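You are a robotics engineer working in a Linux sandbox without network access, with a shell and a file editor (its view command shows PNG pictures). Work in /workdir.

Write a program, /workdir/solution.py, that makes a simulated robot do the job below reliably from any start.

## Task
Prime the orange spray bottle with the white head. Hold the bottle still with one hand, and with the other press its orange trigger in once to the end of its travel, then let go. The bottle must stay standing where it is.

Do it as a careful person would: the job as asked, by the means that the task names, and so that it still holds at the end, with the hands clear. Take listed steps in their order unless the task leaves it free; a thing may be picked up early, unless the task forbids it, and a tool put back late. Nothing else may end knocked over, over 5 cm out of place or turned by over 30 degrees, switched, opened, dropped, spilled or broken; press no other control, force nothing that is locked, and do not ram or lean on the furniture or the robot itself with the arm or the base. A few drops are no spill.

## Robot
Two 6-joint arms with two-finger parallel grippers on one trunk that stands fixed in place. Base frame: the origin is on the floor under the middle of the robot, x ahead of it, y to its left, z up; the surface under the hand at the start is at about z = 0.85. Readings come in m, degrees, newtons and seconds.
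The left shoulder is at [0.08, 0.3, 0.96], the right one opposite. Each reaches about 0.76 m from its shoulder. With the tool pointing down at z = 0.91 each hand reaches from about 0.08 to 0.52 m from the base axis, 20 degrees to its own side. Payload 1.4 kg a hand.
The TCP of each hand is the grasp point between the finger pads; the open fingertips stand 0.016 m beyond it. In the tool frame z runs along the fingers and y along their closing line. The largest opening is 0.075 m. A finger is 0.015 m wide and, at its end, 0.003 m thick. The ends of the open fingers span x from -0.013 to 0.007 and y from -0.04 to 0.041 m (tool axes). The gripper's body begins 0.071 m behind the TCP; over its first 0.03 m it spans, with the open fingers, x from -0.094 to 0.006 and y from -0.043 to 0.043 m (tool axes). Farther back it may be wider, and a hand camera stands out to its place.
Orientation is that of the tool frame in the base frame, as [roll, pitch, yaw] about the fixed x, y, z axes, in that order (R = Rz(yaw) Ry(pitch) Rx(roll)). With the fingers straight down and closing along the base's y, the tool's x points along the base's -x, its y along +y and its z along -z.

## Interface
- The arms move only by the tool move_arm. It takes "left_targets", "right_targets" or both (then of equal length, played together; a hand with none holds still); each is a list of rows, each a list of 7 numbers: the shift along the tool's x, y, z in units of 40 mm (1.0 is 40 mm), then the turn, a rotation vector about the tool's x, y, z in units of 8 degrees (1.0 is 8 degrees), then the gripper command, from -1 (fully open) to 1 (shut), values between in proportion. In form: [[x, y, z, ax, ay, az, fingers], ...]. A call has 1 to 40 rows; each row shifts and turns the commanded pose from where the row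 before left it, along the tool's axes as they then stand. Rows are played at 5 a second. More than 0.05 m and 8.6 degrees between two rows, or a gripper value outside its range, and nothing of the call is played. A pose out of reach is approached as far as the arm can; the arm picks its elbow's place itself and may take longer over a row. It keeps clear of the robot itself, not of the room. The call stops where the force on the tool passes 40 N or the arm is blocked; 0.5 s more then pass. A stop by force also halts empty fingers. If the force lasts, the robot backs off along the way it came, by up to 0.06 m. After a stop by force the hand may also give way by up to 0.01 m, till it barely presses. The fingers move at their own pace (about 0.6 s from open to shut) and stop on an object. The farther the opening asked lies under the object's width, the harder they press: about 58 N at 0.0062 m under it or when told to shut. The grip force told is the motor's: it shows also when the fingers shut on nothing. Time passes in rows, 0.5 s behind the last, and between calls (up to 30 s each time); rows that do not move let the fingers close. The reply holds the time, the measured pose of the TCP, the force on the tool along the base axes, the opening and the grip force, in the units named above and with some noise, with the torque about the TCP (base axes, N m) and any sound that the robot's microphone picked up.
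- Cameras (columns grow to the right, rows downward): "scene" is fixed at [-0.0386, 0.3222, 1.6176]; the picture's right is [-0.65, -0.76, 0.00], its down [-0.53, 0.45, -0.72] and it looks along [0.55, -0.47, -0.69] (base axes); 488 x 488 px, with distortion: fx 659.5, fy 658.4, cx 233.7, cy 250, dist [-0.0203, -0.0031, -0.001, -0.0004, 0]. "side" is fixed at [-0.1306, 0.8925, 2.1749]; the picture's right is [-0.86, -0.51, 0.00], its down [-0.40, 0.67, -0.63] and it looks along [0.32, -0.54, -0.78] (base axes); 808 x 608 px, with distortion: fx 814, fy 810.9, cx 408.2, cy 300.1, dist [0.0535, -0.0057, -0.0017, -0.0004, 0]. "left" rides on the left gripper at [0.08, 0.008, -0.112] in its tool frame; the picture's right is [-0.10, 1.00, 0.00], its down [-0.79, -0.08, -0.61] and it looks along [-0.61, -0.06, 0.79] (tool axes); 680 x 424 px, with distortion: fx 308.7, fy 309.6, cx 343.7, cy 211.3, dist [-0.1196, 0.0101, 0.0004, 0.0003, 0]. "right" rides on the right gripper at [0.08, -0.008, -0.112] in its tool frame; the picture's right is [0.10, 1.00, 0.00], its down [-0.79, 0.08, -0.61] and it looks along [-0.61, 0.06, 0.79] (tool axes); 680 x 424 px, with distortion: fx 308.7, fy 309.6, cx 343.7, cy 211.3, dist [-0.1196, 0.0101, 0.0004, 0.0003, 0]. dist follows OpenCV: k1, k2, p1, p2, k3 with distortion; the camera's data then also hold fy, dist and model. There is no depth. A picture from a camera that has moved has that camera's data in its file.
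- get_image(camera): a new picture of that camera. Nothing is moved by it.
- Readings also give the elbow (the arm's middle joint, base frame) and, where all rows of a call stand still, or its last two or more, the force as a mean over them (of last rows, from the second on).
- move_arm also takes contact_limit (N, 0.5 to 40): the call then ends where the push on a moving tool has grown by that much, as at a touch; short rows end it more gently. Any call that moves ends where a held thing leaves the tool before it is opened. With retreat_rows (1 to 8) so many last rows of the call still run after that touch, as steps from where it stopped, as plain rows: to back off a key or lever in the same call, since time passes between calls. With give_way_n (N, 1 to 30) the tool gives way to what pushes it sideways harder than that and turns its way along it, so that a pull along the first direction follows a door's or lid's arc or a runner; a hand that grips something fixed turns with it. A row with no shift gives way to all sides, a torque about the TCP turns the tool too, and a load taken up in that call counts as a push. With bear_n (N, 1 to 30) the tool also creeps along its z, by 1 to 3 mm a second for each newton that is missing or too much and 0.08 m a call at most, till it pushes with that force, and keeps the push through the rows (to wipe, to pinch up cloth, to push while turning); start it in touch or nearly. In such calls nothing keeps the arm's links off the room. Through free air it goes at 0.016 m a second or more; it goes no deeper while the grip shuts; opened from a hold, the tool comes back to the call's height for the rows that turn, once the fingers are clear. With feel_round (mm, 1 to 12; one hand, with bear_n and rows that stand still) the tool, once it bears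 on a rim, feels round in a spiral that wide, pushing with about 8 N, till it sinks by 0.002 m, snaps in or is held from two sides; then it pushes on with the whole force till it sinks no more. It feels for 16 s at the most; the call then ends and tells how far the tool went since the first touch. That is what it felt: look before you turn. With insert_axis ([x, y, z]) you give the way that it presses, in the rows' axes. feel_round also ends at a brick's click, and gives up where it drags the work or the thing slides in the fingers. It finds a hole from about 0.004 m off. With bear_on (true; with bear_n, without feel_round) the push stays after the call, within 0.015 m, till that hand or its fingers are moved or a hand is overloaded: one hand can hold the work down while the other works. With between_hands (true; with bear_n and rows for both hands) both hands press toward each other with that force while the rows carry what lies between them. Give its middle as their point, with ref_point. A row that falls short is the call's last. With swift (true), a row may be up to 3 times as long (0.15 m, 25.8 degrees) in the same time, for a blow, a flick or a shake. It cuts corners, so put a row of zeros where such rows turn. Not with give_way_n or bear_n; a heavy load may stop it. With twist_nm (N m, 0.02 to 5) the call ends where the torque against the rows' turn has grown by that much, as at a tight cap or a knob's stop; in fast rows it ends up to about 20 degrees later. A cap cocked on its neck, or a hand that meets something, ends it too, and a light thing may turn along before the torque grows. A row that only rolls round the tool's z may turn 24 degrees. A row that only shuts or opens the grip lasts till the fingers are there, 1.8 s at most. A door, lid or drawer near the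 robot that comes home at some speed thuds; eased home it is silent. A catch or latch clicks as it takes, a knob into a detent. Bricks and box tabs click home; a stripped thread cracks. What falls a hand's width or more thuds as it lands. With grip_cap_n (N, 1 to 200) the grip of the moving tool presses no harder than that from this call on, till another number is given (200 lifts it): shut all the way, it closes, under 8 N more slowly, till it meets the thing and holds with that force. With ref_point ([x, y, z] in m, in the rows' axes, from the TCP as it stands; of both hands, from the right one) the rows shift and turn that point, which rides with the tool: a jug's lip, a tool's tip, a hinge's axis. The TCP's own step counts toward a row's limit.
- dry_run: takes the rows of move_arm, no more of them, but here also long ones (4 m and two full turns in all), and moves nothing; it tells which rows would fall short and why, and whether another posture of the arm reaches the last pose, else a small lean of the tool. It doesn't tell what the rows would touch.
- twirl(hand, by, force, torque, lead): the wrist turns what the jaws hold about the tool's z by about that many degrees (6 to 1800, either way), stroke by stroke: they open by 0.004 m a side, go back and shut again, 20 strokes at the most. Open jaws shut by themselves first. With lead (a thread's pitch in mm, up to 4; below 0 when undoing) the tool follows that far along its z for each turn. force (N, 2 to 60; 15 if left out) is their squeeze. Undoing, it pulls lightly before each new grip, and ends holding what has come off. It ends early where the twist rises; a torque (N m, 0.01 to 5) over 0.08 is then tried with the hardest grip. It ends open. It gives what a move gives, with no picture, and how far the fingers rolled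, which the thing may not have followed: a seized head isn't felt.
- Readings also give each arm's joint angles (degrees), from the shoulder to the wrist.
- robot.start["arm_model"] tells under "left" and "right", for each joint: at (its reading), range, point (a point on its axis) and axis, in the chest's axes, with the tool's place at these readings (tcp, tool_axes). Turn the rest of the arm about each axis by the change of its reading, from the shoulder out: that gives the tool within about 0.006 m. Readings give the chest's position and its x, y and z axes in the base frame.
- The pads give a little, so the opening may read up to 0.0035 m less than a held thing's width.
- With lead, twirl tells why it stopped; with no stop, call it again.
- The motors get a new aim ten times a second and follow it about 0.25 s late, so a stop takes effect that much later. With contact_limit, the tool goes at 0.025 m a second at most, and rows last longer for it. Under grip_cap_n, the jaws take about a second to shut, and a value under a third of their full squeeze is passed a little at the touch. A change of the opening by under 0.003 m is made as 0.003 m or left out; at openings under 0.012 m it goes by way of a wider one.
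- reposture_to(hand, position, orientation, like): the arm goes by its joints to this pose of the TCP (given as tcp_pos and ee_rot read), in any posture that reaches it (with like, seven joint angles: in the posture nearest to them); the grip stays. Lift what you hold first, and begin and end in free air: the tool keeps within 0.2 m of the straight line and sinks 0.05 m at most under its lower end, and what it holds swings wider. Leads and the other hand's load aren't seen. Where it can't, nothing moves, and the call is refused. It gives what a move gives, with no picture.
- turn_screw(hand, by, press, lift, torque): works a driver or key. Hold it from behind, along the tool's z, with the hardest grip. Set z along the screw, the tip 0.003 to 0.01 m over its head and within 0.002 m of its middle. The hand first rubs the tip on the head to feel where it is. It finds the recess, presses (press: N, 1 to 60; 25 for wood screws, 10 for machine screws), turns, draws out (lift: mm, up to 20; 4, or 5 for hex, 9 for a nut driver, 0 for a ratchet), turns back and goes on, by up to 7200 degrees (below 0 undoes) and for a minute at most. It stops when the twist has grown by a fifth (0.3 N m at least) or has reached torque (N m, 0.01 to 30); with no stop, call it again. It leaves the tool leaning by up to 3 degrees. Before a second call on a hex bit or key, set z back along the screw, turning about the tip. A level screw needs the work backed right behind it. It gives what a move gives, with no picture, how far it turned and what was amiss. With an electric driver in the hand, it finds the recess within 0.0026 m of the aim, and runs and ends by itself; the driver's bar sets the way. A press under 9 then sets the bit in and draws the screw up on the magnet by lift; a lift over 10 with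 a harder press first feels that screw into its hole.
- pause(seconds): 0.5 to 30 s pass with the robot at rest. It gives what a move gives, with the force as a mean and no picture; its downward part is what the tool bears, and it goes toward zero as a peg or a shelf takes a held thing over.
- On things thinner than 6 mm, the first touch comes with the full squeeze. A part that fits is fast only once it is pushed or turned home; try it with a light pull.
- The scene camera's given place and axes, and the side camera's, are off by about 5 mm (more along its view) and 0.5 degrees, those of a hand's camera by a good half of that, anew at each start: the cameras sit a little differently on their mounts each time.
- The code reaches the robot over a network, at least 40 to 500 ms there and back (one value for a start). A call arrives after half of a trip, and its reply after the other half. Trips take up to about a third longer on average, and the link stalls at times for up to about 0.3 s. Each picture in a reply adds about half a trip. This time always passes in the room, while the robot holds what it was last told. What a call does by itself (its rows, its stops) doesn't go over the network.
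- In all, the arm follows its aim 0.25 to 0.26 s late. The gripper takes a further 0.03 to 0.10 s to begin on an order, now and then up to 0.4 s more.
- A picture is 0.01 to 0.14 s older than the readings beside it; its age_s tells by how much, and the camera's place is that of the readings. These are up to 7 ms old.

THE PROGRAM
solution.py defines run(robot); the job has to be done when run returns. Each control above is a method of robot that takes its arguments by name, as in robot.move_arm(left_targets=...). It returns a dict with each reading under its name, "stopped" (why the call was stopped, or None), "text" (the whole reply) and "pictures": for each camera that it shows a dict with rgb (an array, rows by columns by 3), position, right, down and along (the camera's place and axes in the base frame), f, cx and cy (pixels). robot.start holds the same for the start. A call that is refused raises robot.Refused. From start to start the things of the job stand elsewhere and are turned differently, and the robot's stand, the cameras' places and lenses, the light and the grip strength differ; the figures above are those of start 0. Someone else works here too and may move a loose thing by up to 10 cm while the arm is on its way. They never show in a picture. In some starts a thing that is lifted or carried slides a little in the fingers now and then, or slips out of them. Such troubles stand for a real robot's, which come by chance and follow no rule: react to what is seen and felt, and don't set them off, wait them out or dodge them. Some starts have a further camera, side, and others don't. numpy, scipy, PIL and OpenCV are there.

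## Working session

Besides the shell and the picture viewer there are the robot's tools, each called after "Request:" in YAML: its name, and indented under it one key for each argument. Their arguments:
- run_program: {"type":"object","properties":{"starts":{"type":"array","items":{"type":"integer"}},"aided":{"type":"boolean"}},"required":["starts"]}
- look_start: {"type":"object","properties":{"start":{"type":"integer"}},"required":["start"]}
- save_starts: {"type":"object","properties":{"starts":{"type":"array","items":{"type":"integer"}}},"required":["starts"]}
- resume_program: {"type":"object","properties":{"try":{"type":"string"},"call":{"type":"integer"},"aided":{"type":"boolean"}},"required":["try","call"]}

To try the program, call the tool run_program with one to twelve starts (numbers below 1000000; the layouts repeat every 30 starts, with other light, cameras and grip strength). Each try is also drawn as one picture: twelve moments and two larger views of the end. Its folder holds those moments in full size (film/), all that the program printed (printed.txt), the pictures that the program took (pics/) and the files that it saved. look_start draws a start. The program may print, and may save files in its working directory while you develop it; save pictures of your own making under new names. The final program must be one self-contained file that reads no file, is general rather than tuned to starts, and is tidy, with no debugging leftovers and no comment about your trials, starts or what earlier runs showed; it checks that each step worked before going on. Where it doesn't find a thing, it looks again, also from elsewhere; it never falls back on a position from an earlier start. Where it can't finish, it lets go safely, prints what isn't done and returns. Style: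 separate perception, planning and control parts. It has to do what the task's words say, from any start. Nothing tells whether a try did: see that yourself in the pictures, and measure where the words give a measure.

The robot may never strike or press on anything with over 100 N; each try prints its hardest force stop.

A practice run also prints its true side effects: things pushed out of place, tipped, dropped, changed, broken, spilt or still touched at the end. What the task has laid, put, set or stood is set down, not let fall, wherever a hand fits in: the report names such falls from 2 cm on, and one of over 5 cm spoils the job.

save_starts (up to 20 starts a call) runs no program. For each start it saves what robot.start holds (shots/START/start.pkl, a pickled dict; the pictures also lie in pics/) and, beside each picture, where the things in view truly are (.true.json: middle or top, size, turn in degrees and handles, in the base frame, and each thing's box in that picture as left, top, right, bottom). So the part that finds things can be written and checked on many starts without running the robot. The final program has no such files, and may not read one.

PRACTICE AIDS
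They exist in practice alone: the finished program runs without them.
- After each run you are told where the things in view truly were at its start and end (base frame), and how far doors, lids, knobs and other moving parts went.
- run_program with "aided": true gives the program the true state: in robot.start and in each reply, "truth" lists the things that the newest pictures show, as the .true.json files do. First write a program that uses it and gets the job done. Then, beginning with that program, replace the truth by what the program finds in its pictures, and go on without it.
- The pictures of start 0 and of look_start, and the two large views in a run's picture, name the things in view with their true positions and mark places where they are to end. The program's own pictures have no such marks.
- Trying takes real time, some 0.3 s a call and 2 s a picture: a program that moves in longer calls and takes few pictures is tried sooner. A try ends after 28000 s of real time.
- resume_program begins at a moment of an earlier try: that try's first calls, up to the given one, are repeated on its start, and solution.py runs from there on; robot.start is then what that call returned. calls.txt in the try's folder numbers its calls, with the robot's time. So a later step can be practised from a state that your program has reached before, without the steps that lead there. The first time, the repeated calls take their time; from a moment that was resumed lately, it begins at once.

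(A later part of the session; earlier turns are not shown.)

```bash
cd /workdir; python3 - <<'E'
import pickle, json, numpy as np, glob
from PIL import Image
for i in range(40):
    s=pickle.load(open(f'shots/{i}/start.pkl','rb'))
    T=json.load(open(f'shots/{i}/pics/000_scene.true.json'))['things']
    b=[t for t in T if 'bottle' in t['name']]
    print(i,list(s['pictures']), s['left_tcp_pos'], s['chest position'], s['pictures']['scene']['position'], s['pictures']['scene']['rgb'].shape, s['pictures']['scene']['f'])
    for t in b: print('    ',{k:v for k,v in t.items() if k not in('moves','tilt')})
E
```

```text
0 ['scene', 'right', 'left', 'side'] [0.3973, 0.2992, 0.8852] [-0.0001, 0.0, 0.9599] [-0.0386  0.3222  1.6176] (488, 488, 3) 659.5
     {'name': 'bike degreaser bottle', 'centre': [0.475, 0.043, 0.962], 'size': [0.099, 0.052, 0.225], 'yaw': -127.0, 'foot_top_z': [0.85, 1.075], 'box': [87, 234, 181, 365]}
     {'name': 'bike degreaser bottle trigger', 'centre': [0.493, 0.067, 1.03], 'handles': [[0.498, 0.073, 1.025]], 'axis': [-0.8, 0.6, 0.0], 'pivot': [0.491, 0.064, 1.053], 'now': -0.0, 'shut_open': [0.0, 20.0], 'box': [101, 259, 111, 283]}
1 ['scene', 'right', 'left', 'side'] [0.3974, 0.3007, 0.8892] [-0.0001, 0.0001, 0.9599] [0.1352 0.6308 1.9334] (488, 488, 3) 659.5
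     {'name': 'bike degreaser bottle', 'centre': [0.522, -0.199, 0.962], 'size': [0.099, 0.052, 0.225], 'yaw': -145.0, 'foot_top_z': [0.85, 1.075], 'box': [176, 113, 229, 204]}
     {'name': 'bike degreaser bottle trigger', 'centre': [0.547, -0.182, 1.03], 'handles': [[0.553, -0.178, 1.025]], 'axis': [-0.57, 0.82, 0.0], 'pivot': [0.544, -0.184, 1.053], 'now': -0.0, 'shut_open': [0.0, 20.0], 'box': [184, 132, 191, 150]}
2 ['scene', 'right', 'left', 'side'] [0.3936, 0.301, 0.8902] [0.0001, 0.0001, 0.9599] [0.278  0.503  1.6243] (488, 488, 3) 659.5
     {'name': 'bike degreaser bottle', 'centre': [0.495, -0.153, 0.962], 'size': [0.099, 0.052, 0.225], 'yaw': -114.0, 'foot_top_z': [0.85, 1.075], 'box': [126, 242, 191, 382]}
     {'name': 'bike degreaser bottle trigger', 'centre': [0.508, -0.125, 1.03], 'handles': [[0.511, -0.119, 1.025]], 'axis': [-0.91, 0.41, 0.0], 'pivot': [0.506, -0.129, 1.053], 'now': -0.0, 'shut_open': [0.0, 20.0], 'box': [136, 283, 148, 309]}
3 ['scene', 'right', 'left', 'side'] [0.3972, 0.2998, 0.8849] [-0.0, 0.0, 0.96] [ 0.1409 -0.5839  1.5221] (488, 488, 3) 553.3
     {'name': 'bike degreaser bottle', 'centre': [0.441, 0.163, 0.962], 'size': [0.099, 0.052, 0.225], 'yaw': 62.0, 'foot_top_z': [0.85, 1.075], 'box': [236, 110, 266, 218]}
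     {'name': 'bike degreaser bottle trigger', 'centre': [0.427, 0.136, 1.03], 'handles': [[0.424, 0.13, 1.025]], 'axis': [0.89, -0.46, 0.0], 'pivot': [0.429, 0.14, 1.053], 'now': -0.0, 'shut_open': [0.0, 20.0], 'box': [245, 143, 255, 167]}
4 ['scene', 'right', 'left', 'side'] [0.397, 0.2992, 0.8857] [-0.0, -0.0002, 0.96] [ 0.2772 -0.8207  1.8044] (488, 488, 3) 659.5
     {'name': 'bike degreaser bottle', 'centre': [0.495, -0.041, 0.962], 'size': [0.099, 0.052, 0.225], 'yaw': -27.0, 'foot_top_z': [0.85, 1.075], 'box': [257, 163, 315, 247]}
     {'name': 'bike degreaser bottle trigger', 'centre': [0.468, -0.027, 1.03], 'handles': [[0.462, -0.024, 1.025]], 'axis': [-0.46, -0.89, 0.0], 'pivot': [0.472, -0.029, 1.053], 'now': -0.0, 'shut_open': [0.0, 20.0], 'box': [262, 182, 271, 199]}
5 ['scene', 'right', 'left', 'side'] [0.3974, 0.301, 0.8854] [-0.0001, 0.0, 0.9601] [ 0.3137 -0.5294  1.6179] (488, 488, 3) 659.5
     {'name': 'bike degreaser bottle', 'centre': [0.434, 0.177, 0.962], 'size': [0.099, 0.052, 0.225], 'yaw': -43.0, 'foot_top_z': [0.85, 1.075], 'box': [269, 235, 332, 381]}
     {'name': 'bike degreaser bottle trigger', 'centre': [0.411, 0.198, 1.03], 'handles': [[0.406, 0.202, 1.025]], 'axis': [-0.68, -0.73, 0.0], 'pivot': [0.414, 0.195, 1.053], 'now': -0.0, 'shut_open': [0.0, 20.0], 'box': [275, 258, 285, 280]}
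6 ['scene', 'right', 'left', 'side'] [0.396, 0.3008, 0.8867] [-0.0, 0.0, 0.96] [-0.069  -0.4805  1.4937] (488, 488, 3) 659.5
     {'name': 'bike degreaser bottle', 'centre': [0.45, 0.018, 0.962], 'size': [0.099, 0.052, 0.225], 'yaw': -55.0, 'foot_top_z': [0.85, 1.075], 'box': [185, 158, 263, 309]}
     {'name': 'bike degreaser bottle trigger', 'centre': [0.433, 0.043, 1.03], 'handles': [[0.429, 0.049, 1.025]], 'axis': [-0.82, -0.57, 0.0], 'pivot': [0.435, 0.04, 1.053], 'now': -0.0, 'shut_open': [0.0, 20.0], 'box': [195, 182, 206, 210]}
7 ['scene', 'right', 'left', 'side'] [0.3972, 0.3028, 0.8853] [-0.0, 0.0001, 0.96] [ 0.4885 -0.6612  1.4467] (488, 488, 3) 659.5
     {'name': 'bike degreaser bottle', 'centre': [0.506, -0.003, 0.962], 'size': [0.099, 0.052, 0.225], 'yaw': 55.0, 'foot_top_z': [0.85, 1.075], 'box': [275, 242, 338, 417]}
     {'name': 'bike degreaser bottle trigger', 'centre': [0.488, -0.028, 1.03], 'handles': [[0.484, -0.034, 1.025]], 'axis': [0.82, -0.58, 0.0], 'pivot': [0.491, -0.025, 1.053], 'now': -0.0, 'shut_open': [0.0, 20.0], 'box': [282, 280, 300, 317]}
8 ['scene', 'right', 'left', 'side'] [0.3939, 0.3004, 0.8905] [0.0, 0.0001, 0.96] [0.0971 0.7151 1.8749] (488, 488, 3) 659.5
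     {'name': 'bike degreaser bottle', 'centre': [0.464, 0.056, 0.962], 'size': [0.099, 0.052, 0.225], 'yaw': -132.0, 'foot_top_z': [0.85, 1.075], 'box': [128, 168, 191, 253]}
     {'name': 'bike degreaser bottle trigger', 'centre': [0.484, 0.079, 1.03], 'handles': [[0.489, 0.084, 1.025]], 'axis': [-0.74, 0.67, 0.0], 'pivot': [0.481, 0.076, 1.053], 'now': -0.0, 'shut_open': [0.0, 20.0], 'box': [137, 194, 147, 214]}
9 ['scene', 'right', 'left', 'side'] [0.397, 0.2998, 0.8852] [0.0001, 0.0001, 0.9601] [ 0.2018 -0.433   1.6505] (488, 488, 3) 532.8
     {'name': 'bike degreaser bottle', 'centre': [0.521, 0.144, 0.962], 'size': [0.099, 0.052, 0.225], 'yaw': -44.0, 'foot_top_z': [0.85, 1.075], 'box': [243, 113, 302, 223]}
     {'name': 'bike degreaser bottle trigger', 'centre': [0.499, 0.165, 1.03], 'handles': [[0.494, 0.17, 1.025]], 'axis': [-0.69, -0.72, 0.0], 'pivot': [0.502, 0.162, 1.053], 'now': -0.0, 'shut_open': [0.0, 20.0], 'box': [249, 132, 258, 150]}
10 ['scene', 'right', 'left', 'side'] [0.3973, 0.2977, 0.8852] [-0.0001, -0.0002, 0.9601] [-0.176   0.5859  1.7491] (488, 488, 3) 659.5
     {'name': 'bike degreaser bottle', 'centre': [0.609, 0.034, 0.962], 'size': [0.099, 0.052, 0.225], 'yaw': 69.0, 'foot_top_z': [0.85, 1.075], 'box': [121, 159, 175, 248]}
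     {'name': 'bike degreaser bottle trigger', 'centre': [0.598, 0.005, 1.03], 'handles': [[0.595, -0.001, 1.025]], 'axis': [0.93, -0.36, 0.0], 'pivot': [0.599, 0.009, 1.053], 'now': -0.0, 'shut_open': [0.0, 20.0], 'box': [162, 176, 170, 195]}
11 ['scene', 'right', 'left', 'side'] [0.3973, 0.3008, 0.8851] [-0.0, 0.0001, 0.96] [ 1.171  -0.7691  1.5832] (488, 488, 3) 659.5
     {'name': 'bike degreaser bottle', 'centre': [0.622, -0.061, 0.962], 'size': [0.099, 0.052, 0.225], 'yaw': 90.0, 'foot_top_z': [0.85, 1.075], 'box': [305, 244, 356, 375]}
     {'name': 'bike degreaser bottle trigger', 'centre': [0.622, -0.092, 1.03], 'handles': [[0.622, -0.099, 1.025]], 'axis': [1.0, -0.01, 0.0], 'pivot': [0.622, -0.088, 1.053], 'now': -0.0, 'shut_open': [0.0, 20.0], 'box': [311, 272, 325, 298]}
12 ['scene', 'right', 'left', 'side'] [0.397, 0.3009, 0.8842] [0.0001, 0.0001, 0.9598] [ 0.101  -0.7881  1.8202] (488, 488, 3) 659.5
     {'name': 'bike degreaser bottle', 'centre': [0.435, 0.191, 0.962], 'size': [0.099, 0.052, 0.225], 'yaw': -61.0, 'foot_top_z': [0.85, 1.075], 'box': [227, 128, 269, 237]}
     {'name': 'bike degreaser bottle trigger', 'centre': [0.42, 0.218, 1.03], 'handles': [[0.417, 0.224, 1.025]], 'axis': [-0.88, -0.48, 0.0], 'pivot': [0.422, 0.215, 1.053], 'now': -0.0, 'shut_open': [0.0, 20.0], 'box': [231, 145, 239, 161]}
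13 ['scene', 'right', 'left', 'side'] [0.3983, 0.3034, 0.8858] [-0.0, -0.0, 0.9599] [-0.0791  0.5256  1.8851] (488, 488, 3) 659.5
     {'name': 'bike degreaser bottle', 'centre': [0.575, 0.137, 0.962], 'size': [0.099, 0.052, 0.225], 'yaw': 52.0, 'foot_top_z': [0.85, 1.075], 'box': [95, 180, 153, 274]}
     {'name': 'bike degreaser bottle trigger', 'centre': [0.556, 0.113, 1.03], 'handles': [[0.552, 0.108, 1.025]], 'axis': [0.79, -0.61, 0.0], 'pivot': [0.559, 0.116, 1.053], 'now': -0.0, 'shut_open': [0.0, 20.0], 'box': [138, 197, 148, 215]}
14 ['scene', 'right', 'left', 'side'] [0.3988, 0.3022, 0.8857] [0.0, -0.0001, 0.96] [0.1184 0.6682 1.8889] (488, 488, 3) 659.5
     {'name': 'bike degreaser bottle', 'centre': [0.621, 0.189, 0.962], 'size': [0.099, 0.052, 0.225], 'yaw': -121.0, 'foot_top_z': [0.85, 1.075], 'box': [85, 183, 155, 263]}
     {'name': 'bike degreaser bottle trigger', 'centre': [0.637, 0.215, 1.03], 'handles': [[0.641, 0.221, 1.025]], 'axis': [-0.85, 0.52, 0.0], 'pivot': [0.635, 0.212, 1.053], 'now': -0.0, 'shut_open': [0.0, 20.0], 'box': [96, 211, 105, 230]}
15 ['scene', 'right', 'left', 'side'] [0.398, 0.3028, 0.8857] [-0.0, -0.0, 0.9599] [ 0.184  -0.6779  1.9082] (488, 488, 3) 659.5
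     {'name': 'bike degreaser bottle', 'centre': [0.58, 0.082, 0.962], 'size': [0.099, 0.052, 0.225], 'yaw': -49.0, 'foot_top_z': [0.85, 1.075], 'box': [252, 134, 304, 235]}
     {'name': 'bike degreaser bottle trigger', 'centre': [0.56, 0.106, 1.03], 'handles': [[0.556, 0.111, 1.025]], 'axis': [-0.76, -0.65, 0.0], 'pivot': [0.563, 0.102, 1.053], 'now': -0.0, 'shut_open': [0.0, 20.0], 'box': [257, 150, 264, 166]}
16 ['scene', 'right', 'left', 'side'] [0.399, 0.2979, 0.8849] [0.0001, -0.0001, 0.96] [0.213  0.5746 1.52  ] (488, 488, 3) 629.6
     {'name': 'bike degreaser bottle', 'centre': [0.526, 0.041, 0.962], 'size': [0.099, 0.052, 0.225], 'yaw': 56.0, 'foot_top_z': [0.85, 1.075], 'box': [101, 138, 175, 240]}
     {'name': 'bike degreaser bottle trigger', 'centre': [0.509, 0.016, 1.03], 'handles': [[0.505, 0.01, 1.025]], 'axis': [0.83, -0.56, 0.0], 'pivot': [0.511, 0.019, 1.053], 'now': -0.0, 'shut_open': [0.0, 20.0], 'box': [157, 163, 169, 190]}
17 ['scene', 'right', 'left', 'side'] [0.307, 0.3004, 0.8847] [0.0001, 0.0001, 0.9599] [ 0.2027 -0.6579  1.9517] (488, 488, 3) 659.5
     {'name': 'bike degreaser bottle', 'centre': [0.486, 0.215, 0.962], 'size': [0.099, 0.052, 0.225], 'yaw': -55.0, 'foot_top_z': [0.85, 1.075], 'box': [246, 103, 291, 206]}
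     {'name': 'bike degreaser bottle trigger', 'centre': [0.468, 0.24, 1.03], 'handles': [[0.465, 0.246, 1.025]], 'axis': [-0.82, -0.58, 0.0], 'pivot': [0.471, 0.237, 1.053], 'now': -0.0, 'shut_open': [0.0, 20.0], 'box': [251, 121, 258, 135]}
18 ['scene', 'right', 'left', 'side'] [0.3989, 0.2994, 0.885] [-0.0002, -0.0002, 0.9601] [ 0.1684 -1.1335  2.0502] (488, 488, 3) 659.5
     {'name': 'bike degreaser bottle', 'centre': [0.457, 0.135, 0.962], 'size': [0.099, 0.052, 0.225], 'yaw': 131.0, 'foot_top_z': [0.85, 1.075], 'box': [253, 166, 290, 246]}
     {'name': 'bike degreaser bottle trigger', 'centre': [0.476, 0.111, 1.03], 'handles': [[0.481, 0.106, 1.025]], 'axis': [0.76, 0.65, 0.0], 'pivot': [0.474, 0.114, 1.053], 'now': -0.0, 'shut_open': [0.0, 20.0], 'box': [278, 185, 285, 200]}
19 ['scene', 'right', 'left', 'side'] [0.3965, 0.2973, 0.8855] [0.0001, -0.0001, 0.9599] [ 0.2762 -0.9129  1.6915] (488, 488, 3) 659.5
     {'name': 'bike degreaser bottle', 'centre': [0.554, 0.037, 0.962], 'size': [0.099, 0.052, 0.225], 'yaw': -163.0, 'foot_top_z': [0.85, 1.075], 'box': [265, 150, 320, 253]}
     {'name': 'bike degreaser bottle trigger', 'centre': [0.583, 0.046, 1.03], 'handles': [[0.59, 0.048, 1.025]], 'axis': [-0.3, 0.95, 0.0], 'pivot': [0.579, 0.044, 1.053], 'now': -0.0, 'shut_open': [0.0, 20.0], 'box': [305, 167, 312, 187]}
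20 ['scene', 'right', 'left', 'side'] [0.393, 0.3024, 0.8857] [-0.0, -0.0, 0.9601] [0.7123 0.3585 1.692 ] (488, 488, 3) 659.5
     {'name': 'bike degreaser bottle', 'centre': [0.5, -0.251, 0.962], 'size': [0.099, 0.052, 0.225], 'yaw': -16.0, 'foot_top_z': [0.85, 1.075], 'box': [130, 243, 201, 366]}
     {'name': 'bike degreaser bottle trigger', 'centre': [0.47, -0.242, 1.03], 'handles': [[0.464, -0.24, 1.025]], 'axis': [-0.28, -0.96, 0.0], 'pivot': [0.474, -0.243, 1.053], 'now': -0.0, 'shut_open': [0.0, 20.0], 'box': [183, 265, 193, 286]}
21 ['scene', 'right', 'left', 'side'] [0.3968, 0.2997, 0.8846] [-0.0, -0.0001, 0.9602] [ 0.2114 -0.8127  1.8202] (488, 488, 3) 659.5
     {'name': 'bike degreaser bottle', 'centre': [0.44, 0.173, 0.962], 'size': [0.099, 0.052, 0.225], 'yaw': 157.0, 'foot_top_z': [0.85, 1.075], 'box': [256, 133, 310, 229]}
     {'name': 'bike degreaser bottle trigger', 'centre': [0.468, 0.161, 1.03], 'handles': [[0.474, 0.158, 1.025]], 'axis': [0.39, 0.92, 0.0], 'pivot': [0.464, 0.162, 1.053], 'now': -0.0, 'shut_open': [0.0, 20.0], 'box': [294, 150, 302, 169]}
22 ['scene', 'right', 'left', 'side'] [0.3973, 0.3019, 0.8855] [0.0001, -0.0002, 0.9602] [0.1979 0.7191 1.8979] (488, 488, 3) 659.5
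     {'name': 'bike degreaser bottle', 'centre': [0.455, 0.084, 0.962], 'size': [0.099, 0.052, 0.225], 'yaw': 21.0, 'foot_top_z': [0.85, 1.075], 'box': [150, 199, 208, 277]}
     {'name': 'bike degreaser bottle trigger', 'centre': [0.426, 0.073, 1.03], 'handles': [[0.42, 0.07, 1.025]], 'axis': [0.36, -0.93, 0.0], 'pivot': [0.43, 0.074, 1.053], 'now': -0.0, 'shut_open': [0.0, 20.0], 'box': [194, 216, 202, 232]}
23 ['scene', 'right', 'left', 'side'] [0.3975, 0.2976, 0.8853] [-0.0, -0.0001, 0.96] [ 0.9088 -0.3652  1.4466] (488, 488, 3) 659.5
     {'name': 'bike degreaser bottle', 'centre': [0.452, 0.059, 0.962], 'size': [0.099, 0.052, 0.225], 'yaw': 83.0, 'foot_top_z': [0.85, 1.075], 'box': [256, 258, 337, 434]}
     {'name': 'bike degreaser bottle trigger', 'centre': [0.448, 0.028, 1.03], 'handles': [[0.448, 0.021, 1.025]], 'axis': [0.99, -0.12, 0.0], 'pivot': [0.449, 0.032, 1.053], 'now': -0.0, 'shut_open': [0.0, 20.0], 'box': [264, 294, 282, 331]}
24 ['scene', 'right', 'left', 'side'] [0.3975, 0.2994, 0.8856] [-0.0001, 0.0001, 0.96] [ 0.1398 -0.8805  1.6754] (488, 488, 3) 659.5
     {'name': 'bike degreaser bottle', 'centre': [0.56, 0.257, 0.962], 'size': [0.099, 0.052, 0.225], 'yaw': 49.0, 'foot_top_z': [0.85, 1.075], 'box': [251, 125, 280, 230]}
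     {'name': 'bike degreaser bottle trigger', 'centre': [0.54, 0.234, 1.03], 'handles': [[0.536, 0.228, 1.025]], 'axis': [0.75, -0.66, 0.0], 'pivot': [0.543, 0.237, 1.053], 'now': -0.0, 'shut_open': [0.0, 20.0], 'box': [256, 148, 265, 169]}
25 ['scene', 'right', 'left', 'side'] [0.3995, 0.3029, 0.8858] [-0.0001, 0.0001, 0.96] [0.2045 0.4882 1.6017] (488, 488, 3) 605.3
     {'name': 'bike degreaser bottle', 'centre': [0.558, -0.001, 0.962], 'size': [0.099, 0.052, 0.225], 'yaw': 34.0, 'foot_top_z': [0.85, 1.075], 'box': [120, 119, 192, 247]}
     {'name': 'bike degreaser bottle trigger', 'centre': [0.532, -0.018, 1.03], 'handles': [[0.527, -0.021, 1.025]], 'axis': [0.55, -0.83, 0.0], 'pivot': [0.536, -0.015, 1.053], 'now': -0.0, 'shut_open': [0.0, 20.0], 'box': [174, 141, 185, 166]}
26 ['scene', 'right', 'left', 'side'] [0.3944, 0.3006, 0.8896] [0.0, 0.0001, 0.96] [ 1.0523 -0.6563  1.6516] (488, 488, 3) 659.5
     {'name': 'bike degreaser bottle', 'centre': [0.467, 0.042, 0.962], 'size': [0.099, 0.052, 0.225], 'yaw': -160.0, 'foot_top_z': [0.85, 1.075], 'box': [286, 204, 352, 322]}
     {'name': 'bike degreaser bottle trigger', 'centre': [0.496, 0.052, 1.03], 'handles': [[0.502, 0.055, 1.025]], 'axis': [-0.34, 0.94, 0.0], 'pivot': [0.492, 0.051, 1.053], 'now': -0.0, 'shut_open': [0.0, 20.0], 'box': [333, 228, 343, 253]}
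27 ['scene', 'right', 'left', 'side'] [0.3982, 0.3015, 0.8852] [0.0, -0.0002, 0.96] [-0.112   0.2715  1.5916] (488, 488, 3) 659.5
     {'name': 'bike degreaser bottle', 'centre': [0.462, 0.149, 0.962], 'size': [0.099, 0.052, 0.225], 'yaw': 51.0, 'foot_top_z': [0.85, 1.075], 'box': [40, 237, 126, 376]}
     {'name': 'bike degreaser bottle trigger', 'centre': [0.442, 0.126, 1.03], 'handles': [[0.438, 0.12, 1.025]], 'axis': [0.78, -0.63, 0.0], 'pivot': [0.445, 0.129, 1.053], 'now': -0.0, 'shut_open': [0.0, 20.0], 'box': [99, 263, 115, 292]}
28 ['scene', 'right', 'left', 'side'] [0.3974, 0.3025, 0.8858] [0.0, -0.0, 0.96] [0.2006 0.5295 1.5586] (488, 488, 3) 517.7
     {'name': 'bike degreaser bottle', 'centre': [0.577, -0.143, 0.962], 'size': [0.099, 0.052, 0.225], 'yaw': -158.0, 'foot_top_z': [0.85, 1.075], 'box': [143, 115, 206, 224]}
     {'name': 'bike degreaser bottle trigger', 'centre': [0.605, -0.132, 1.03], 'handles': [[0.612, -0.129, 1.025]], 'axis': [-0.37, 0.93, 0.0], 'pivot': [0.602, -0.133, 1.053], 'now': -0.0, 'shut_open': [0.0, 20.0], 'box': [153, 132, 160, 154]}
29 ['scene', 'right', 'left', 'side'] [0.3021, 0.2986, 0.8901] [0.0001, 0.0001, 0.9601] [0.7241 0.6189 1.5031] (488, 488, 3) 659.5
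     {'name': 'bike degreaser bottle', 'centre': [0.576, 0.24, 0.962], 'size': [0.099, 0.052, 0.225], 'yaw': -33.0, 'foot_top_z': [0.85, 1.075], 'box': [106, 294, 211, 454]}
     {'name': 'bike degreaser bottle trigger', 'centre': [0.55, 0.256, 1.03], 'handles': [[0.544, 0.26, 1.025]], 'axis': [-0.54, -0.84, 0.0], 'pivot': [0.554, 0.254, 1.053], 'now': -0.0, 'shut_open': [0.0, 20.0], 'box': [183, 322, 200, 355]}
30 ['scene', 'right', 'left', 'side'] [0.3972, 0.2977, 0.8851] [0.0, 0.0, 0.9601] [0.2997 0.6    1.5304] (488, 488, 3) 641.3
     {'name': 'bike degreaser bottle', 'centre': [0.475, 0.043, 0.962], 'size': [0.099, 0.052, 0.225], 'yaw': -127.0, 'foot_top_z': [0.85, 1.075], 'box': [94, 139, 179, 242]}
     {'name': 'bike degreaser bottle trigger', 'centre': [0.493, 0.067, 1.03], 'handles': [[0.498, 0.073, 1.025]], 'axis': [-0.8, 0.6, 0.0], 'pivot': [0.491, 0.064, 1.053], 'now': -0.0, 'shut_open': [0.0, 20.0], 'box': [109, 183, 122, 214]}
31 ['scene', 'right', 'left', 'side'] [0.3979, 0.3027, 0.889] [-0.0002, 0.0001, 0.9601] [0.3326 0.8979 1.7266] (488, 488, 3) 659.5
     {'name': 'bike degreaser bottle', 'centre': [0.522, -0.199, 0.962], 'size': [0.099, 0.052, 0.225], 'yaw': -145.0, 'foot_top_z': [0.85, 1.075], 'box': [156, 135, 208, 238]}
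     {'name': 'bike degreaser bottle trigger', 'centre': [0.547, -0.182, 1.03], 'handles': [[0.553, -0.178, 1.025]], 'axis': [-0.57, 0.82, 0.0], 'pivot': [0.544, -0.184, 1.053], 'now': -0.0, 'shut_open': [0.0, 20.0], 'box': [164, 155, 172, 176]}
32 ['scene', 'right', 'left', 'side'] [0.393, 0.3007, 0.8886] [0.0001, -0.0001, 0.9599] [0.2616 0.5874 1.5349] (488, 488, 3) 526.2
     {'name': 'bike degreaser bottle', 'centre': [0.495, -0.153, 0.962], 'size': [0.099, 0.052, 0.225], 'yaw': -114.0, 'foot_top_z': [0.85, 1.075], 'box': [145, 115, 198, 235]}
     {'name': 'bike degreaser bottle trigger', 'centre': [0.508, -0.125, 1.03], 'handles': [[0.511, -0.119, 1.025]], 'axis': [-0.91, 0.41, 0.0], 'pivot': [0.506, -0.129, 1.053], 'now': -0.0, 'shut_open': [0.0, 20.0], 'box': [154, 145, 163, 169]}
33 ['scene', 'right', 'left', 'side'] [0.3973, 0.2999, 0.8857] [-0.0002, -0.0, 0.9599] [ 0.2038 -0.6093  1.5126] (488, 488, 3) 540.3
     {'name': 'bike degreaser bottle', 'centre': [0.441, 0.163, 0.962], 'size': [0.099, 0.052, 0.225], 'yaw': 62.0, 'foot_top_z': [0.85, 1.075], 'box': [256, 114, 287, 230]}
     {'name': 'bike degreaser bottle trigger', 'centre': [0.427, 0.136, 1.03], 'handles': [[0.424, 0.13, 1.025]], 'axis': [0.89, -0.46, 0.0], 'pivot': [0.429, 0.14, 1.053], 'now': -0.0, 'shut_open': [0.0, 20.0], 'box': [265, 144, 275, 167]}
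34 ['scene', 'right', 'left', 'side'] [0.3974, 0.3026, 0.8858] [0.0001, -0.0001, 0.96] [ 0.1675 -0.5184  1.572 ] (488, 488, 3) 659.5
     {'name': 'bike degreaser bottle', 'centre': [0.495, -0.041, 0.962], 'size': [0.099, 0.052, 0.225], 'yaw': -27.0, 'foot_top_z': [0.85, 1.075], 'box': [266, 137, 349, 255]}
     {'name': 'bike degreaser bottle trigger', 'centre': [0.468, -0.027, 1.03], 'handles': [[0.462, -0.024, 1.025]], 'axis': [-0.46, -0.89, 0.0], 'pivot': [0.472, -0.029, 1.053], 'now': -0.0, 'shut_open': [0.0, 20.0], 'box': [275, 161, 288, 190]}
35 ['scene', 'right', 'left', 'side'] [0.3979, 0.3011, 0.8853] [-0.0, 0.0002, 0.9598] [ 0.1793 -0.5951  1.5234] (488, 488, 3) 542.9
     {'name': 'bike degreaser bottle', 'centre': [0.434, 0.177, 0.962], 'size': [0.099, 0.052, 0.225], 'yaw': -43.0, 'foot_top_z': [0.85, 1.075], 'box': [227, 118, 281, 239]}
     {'name': 'bike degreaser bottle trigger', 'centre': [0.411, 0.198, 1.03], 'handles': [[0.406, 0.202, 1.025]], 'axis': [-0.68, -0.73, 0.0], 'pivot': [0.414, 0.195, 1.053], 'now': -0.0, 'shut_open': [0.0, 20.0], 'box': [233, 136, 241, 157]}
36 ['scene', 'right', 'left', 'side'] [0.3952, 0.2995, 0.8863] [-0.0, 0.0, 0.9599] [ 0.148  -0.8099  1.8038] (488, 488, 3) 659.5
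     {'name': 'bike degreaser bottle', 'centre': [0.45, 0.018, 0.962], 'size': [0.099, 0.052, 0.225], 'yaw': -55.0, 'foot_top_z': [0.85, 1.075], 'box': [259, 155, 308, 250]}
     {'name': 'bike degreaser bottle trigger', 'centre': [0.433, 0.043, 1.03], 'handles': [[0.429, 0.049, 1.025]], 'axis': [-0.82, -0.57, 0.0], 'pivot': [0.435, 0.04, 1.053], 'now': -0.0, 'shut_open': [0.0, 20.0], 'box': [263, 174, 272, 191]}
37 ['scene', 'right', 'left', 'side'] [0.3969, 0.3005, 0.8855] [0.0001, 0.0002, 0.96] [0.5068 0.6602 1.4442] (488, 488, 3) 659.5
     {'name': 'bike degreaser bottle', 'centre': [0.506, -0.003, 0.962], 'size': [0.099, 0.052, 0.225], 'yaw': 55.0, 'foot_top_z': [0.85, 1.075], 'box': [114, 234, 177, 417]}
     {'name': 'bike degreaser bottle trigger', 'centre': [0.488, -0.028, 1.03], 'handles': [[0.484, -0.034, 1.025]], 'axis': [0.82, -0.58, 0.0], 'pivot': [0.491, -0.025, 1.053], 'now': -0.0, 'shut_open': [0.0, 20.0], 'box': [156, 261, 168, 290]}
38 ['scene', 'right', 'left', 'side'] [0.3937, 0.2997, 0.8903] [0.0001, 0.0002, 0.9599] [0.1189 0.4884 1.5982] (488, 488, 3) 659.5
     {'name': 'bike degreaser bottle', 'centre': [0.464, 0.056, 0.962], 'size': [0.099, 0.052, 0.225], 'yaw': -132.0, 'foot_top_z': [0.85, 1.075], 'box': [100, 146, 195, 268]}
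     {'name': 'bike degreaser bottle trigger', 'centre': [0.484, 0.079, 1.03], 'handles': [[0.489, 0.084, 1.025]], 'axis': [-0.74, 0.67, 0.0], 'pivot': [0.481, 0.076, 1.053], 'now': -0.0, 'shut_open': [0.0, 20.0], 'box': [115, 182, 127, 209]}
39 ['scene', 'right', 'left', 'side'] [0.3972, 0.3019, 0.8858] [-0.0, 0.0001, 0.96] [1.0678 0.2648 1.411 ] (488, 488, 3) 659.5
     {'name': 'bike degreaser bottle', 'centre': [0.521, 0.144, 0.962], 'size': [0.099, 0.052, 0.225], 'yaw': -44.0, 'foot_top_z': [0.85, 1.075], 'box': [150, 253, 238, 458]}
     {'name': 'bike degreaser bottle trigger', 'centre': [0.499, 0.165, 1.03], 'handles': [[0.494, 0.17, 1.025]], 'axis': [-0.69, -0.72, 0.0], 'pivot': [0.502, 0.162, 1.053], 'now': -0.0, 'shut_open': [0.0, 20.0], 'box': [214, 283, 229, 317]}
```

```bash
cd /workdir; mkdir -p dev; cat > dev/montage.py <<'E'
import pickle, json, numpy as np, glob
from PIL import Image, ImageDraw
W=Image.new('RGB',(488*4,488*3))
for k,i in enumerate(range(12)):
    W.paste(Image.fromarray(pickle.load(open(f'shots/{i}/start.pkl','rb'))['pictures']['scene']['rgb']),((k%4)*488,(k//4)*488))
W.save('dev/m1.png')
W=Image.new('RGB',(240*8,300*5))
for k,i in enumerate(range(40)):
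    im=Image.fromarray(pickle.load(open(f'shots/{i}/start.pkl','rb'))['pictures']['scene']['rgb'])
    T=json.load(open(f'shots/{i}/pics/000_scene.true.json'))['things']
    b=[t for t in T if t['name'].endswith('bottle')][0]['box']
    cx,cy=(b[0]+b[2])/2,(b[1]+b[3])/2; h=(b[3]-b[1])*.65; w=h*.8
    c=im.crop((cx-w,cy-h,cx+w,cy+h)).resize((240,300),Image.BICUBIC)
    ImageDraw.Draw(c).text((3,3),str(i),fill=(255,255,0))
    W.paste(c,((k%8)*240,(k//8)*300))
W.save('dev/m2.png')
E
python3 dev/montage.py
```

```text
(no output)
```

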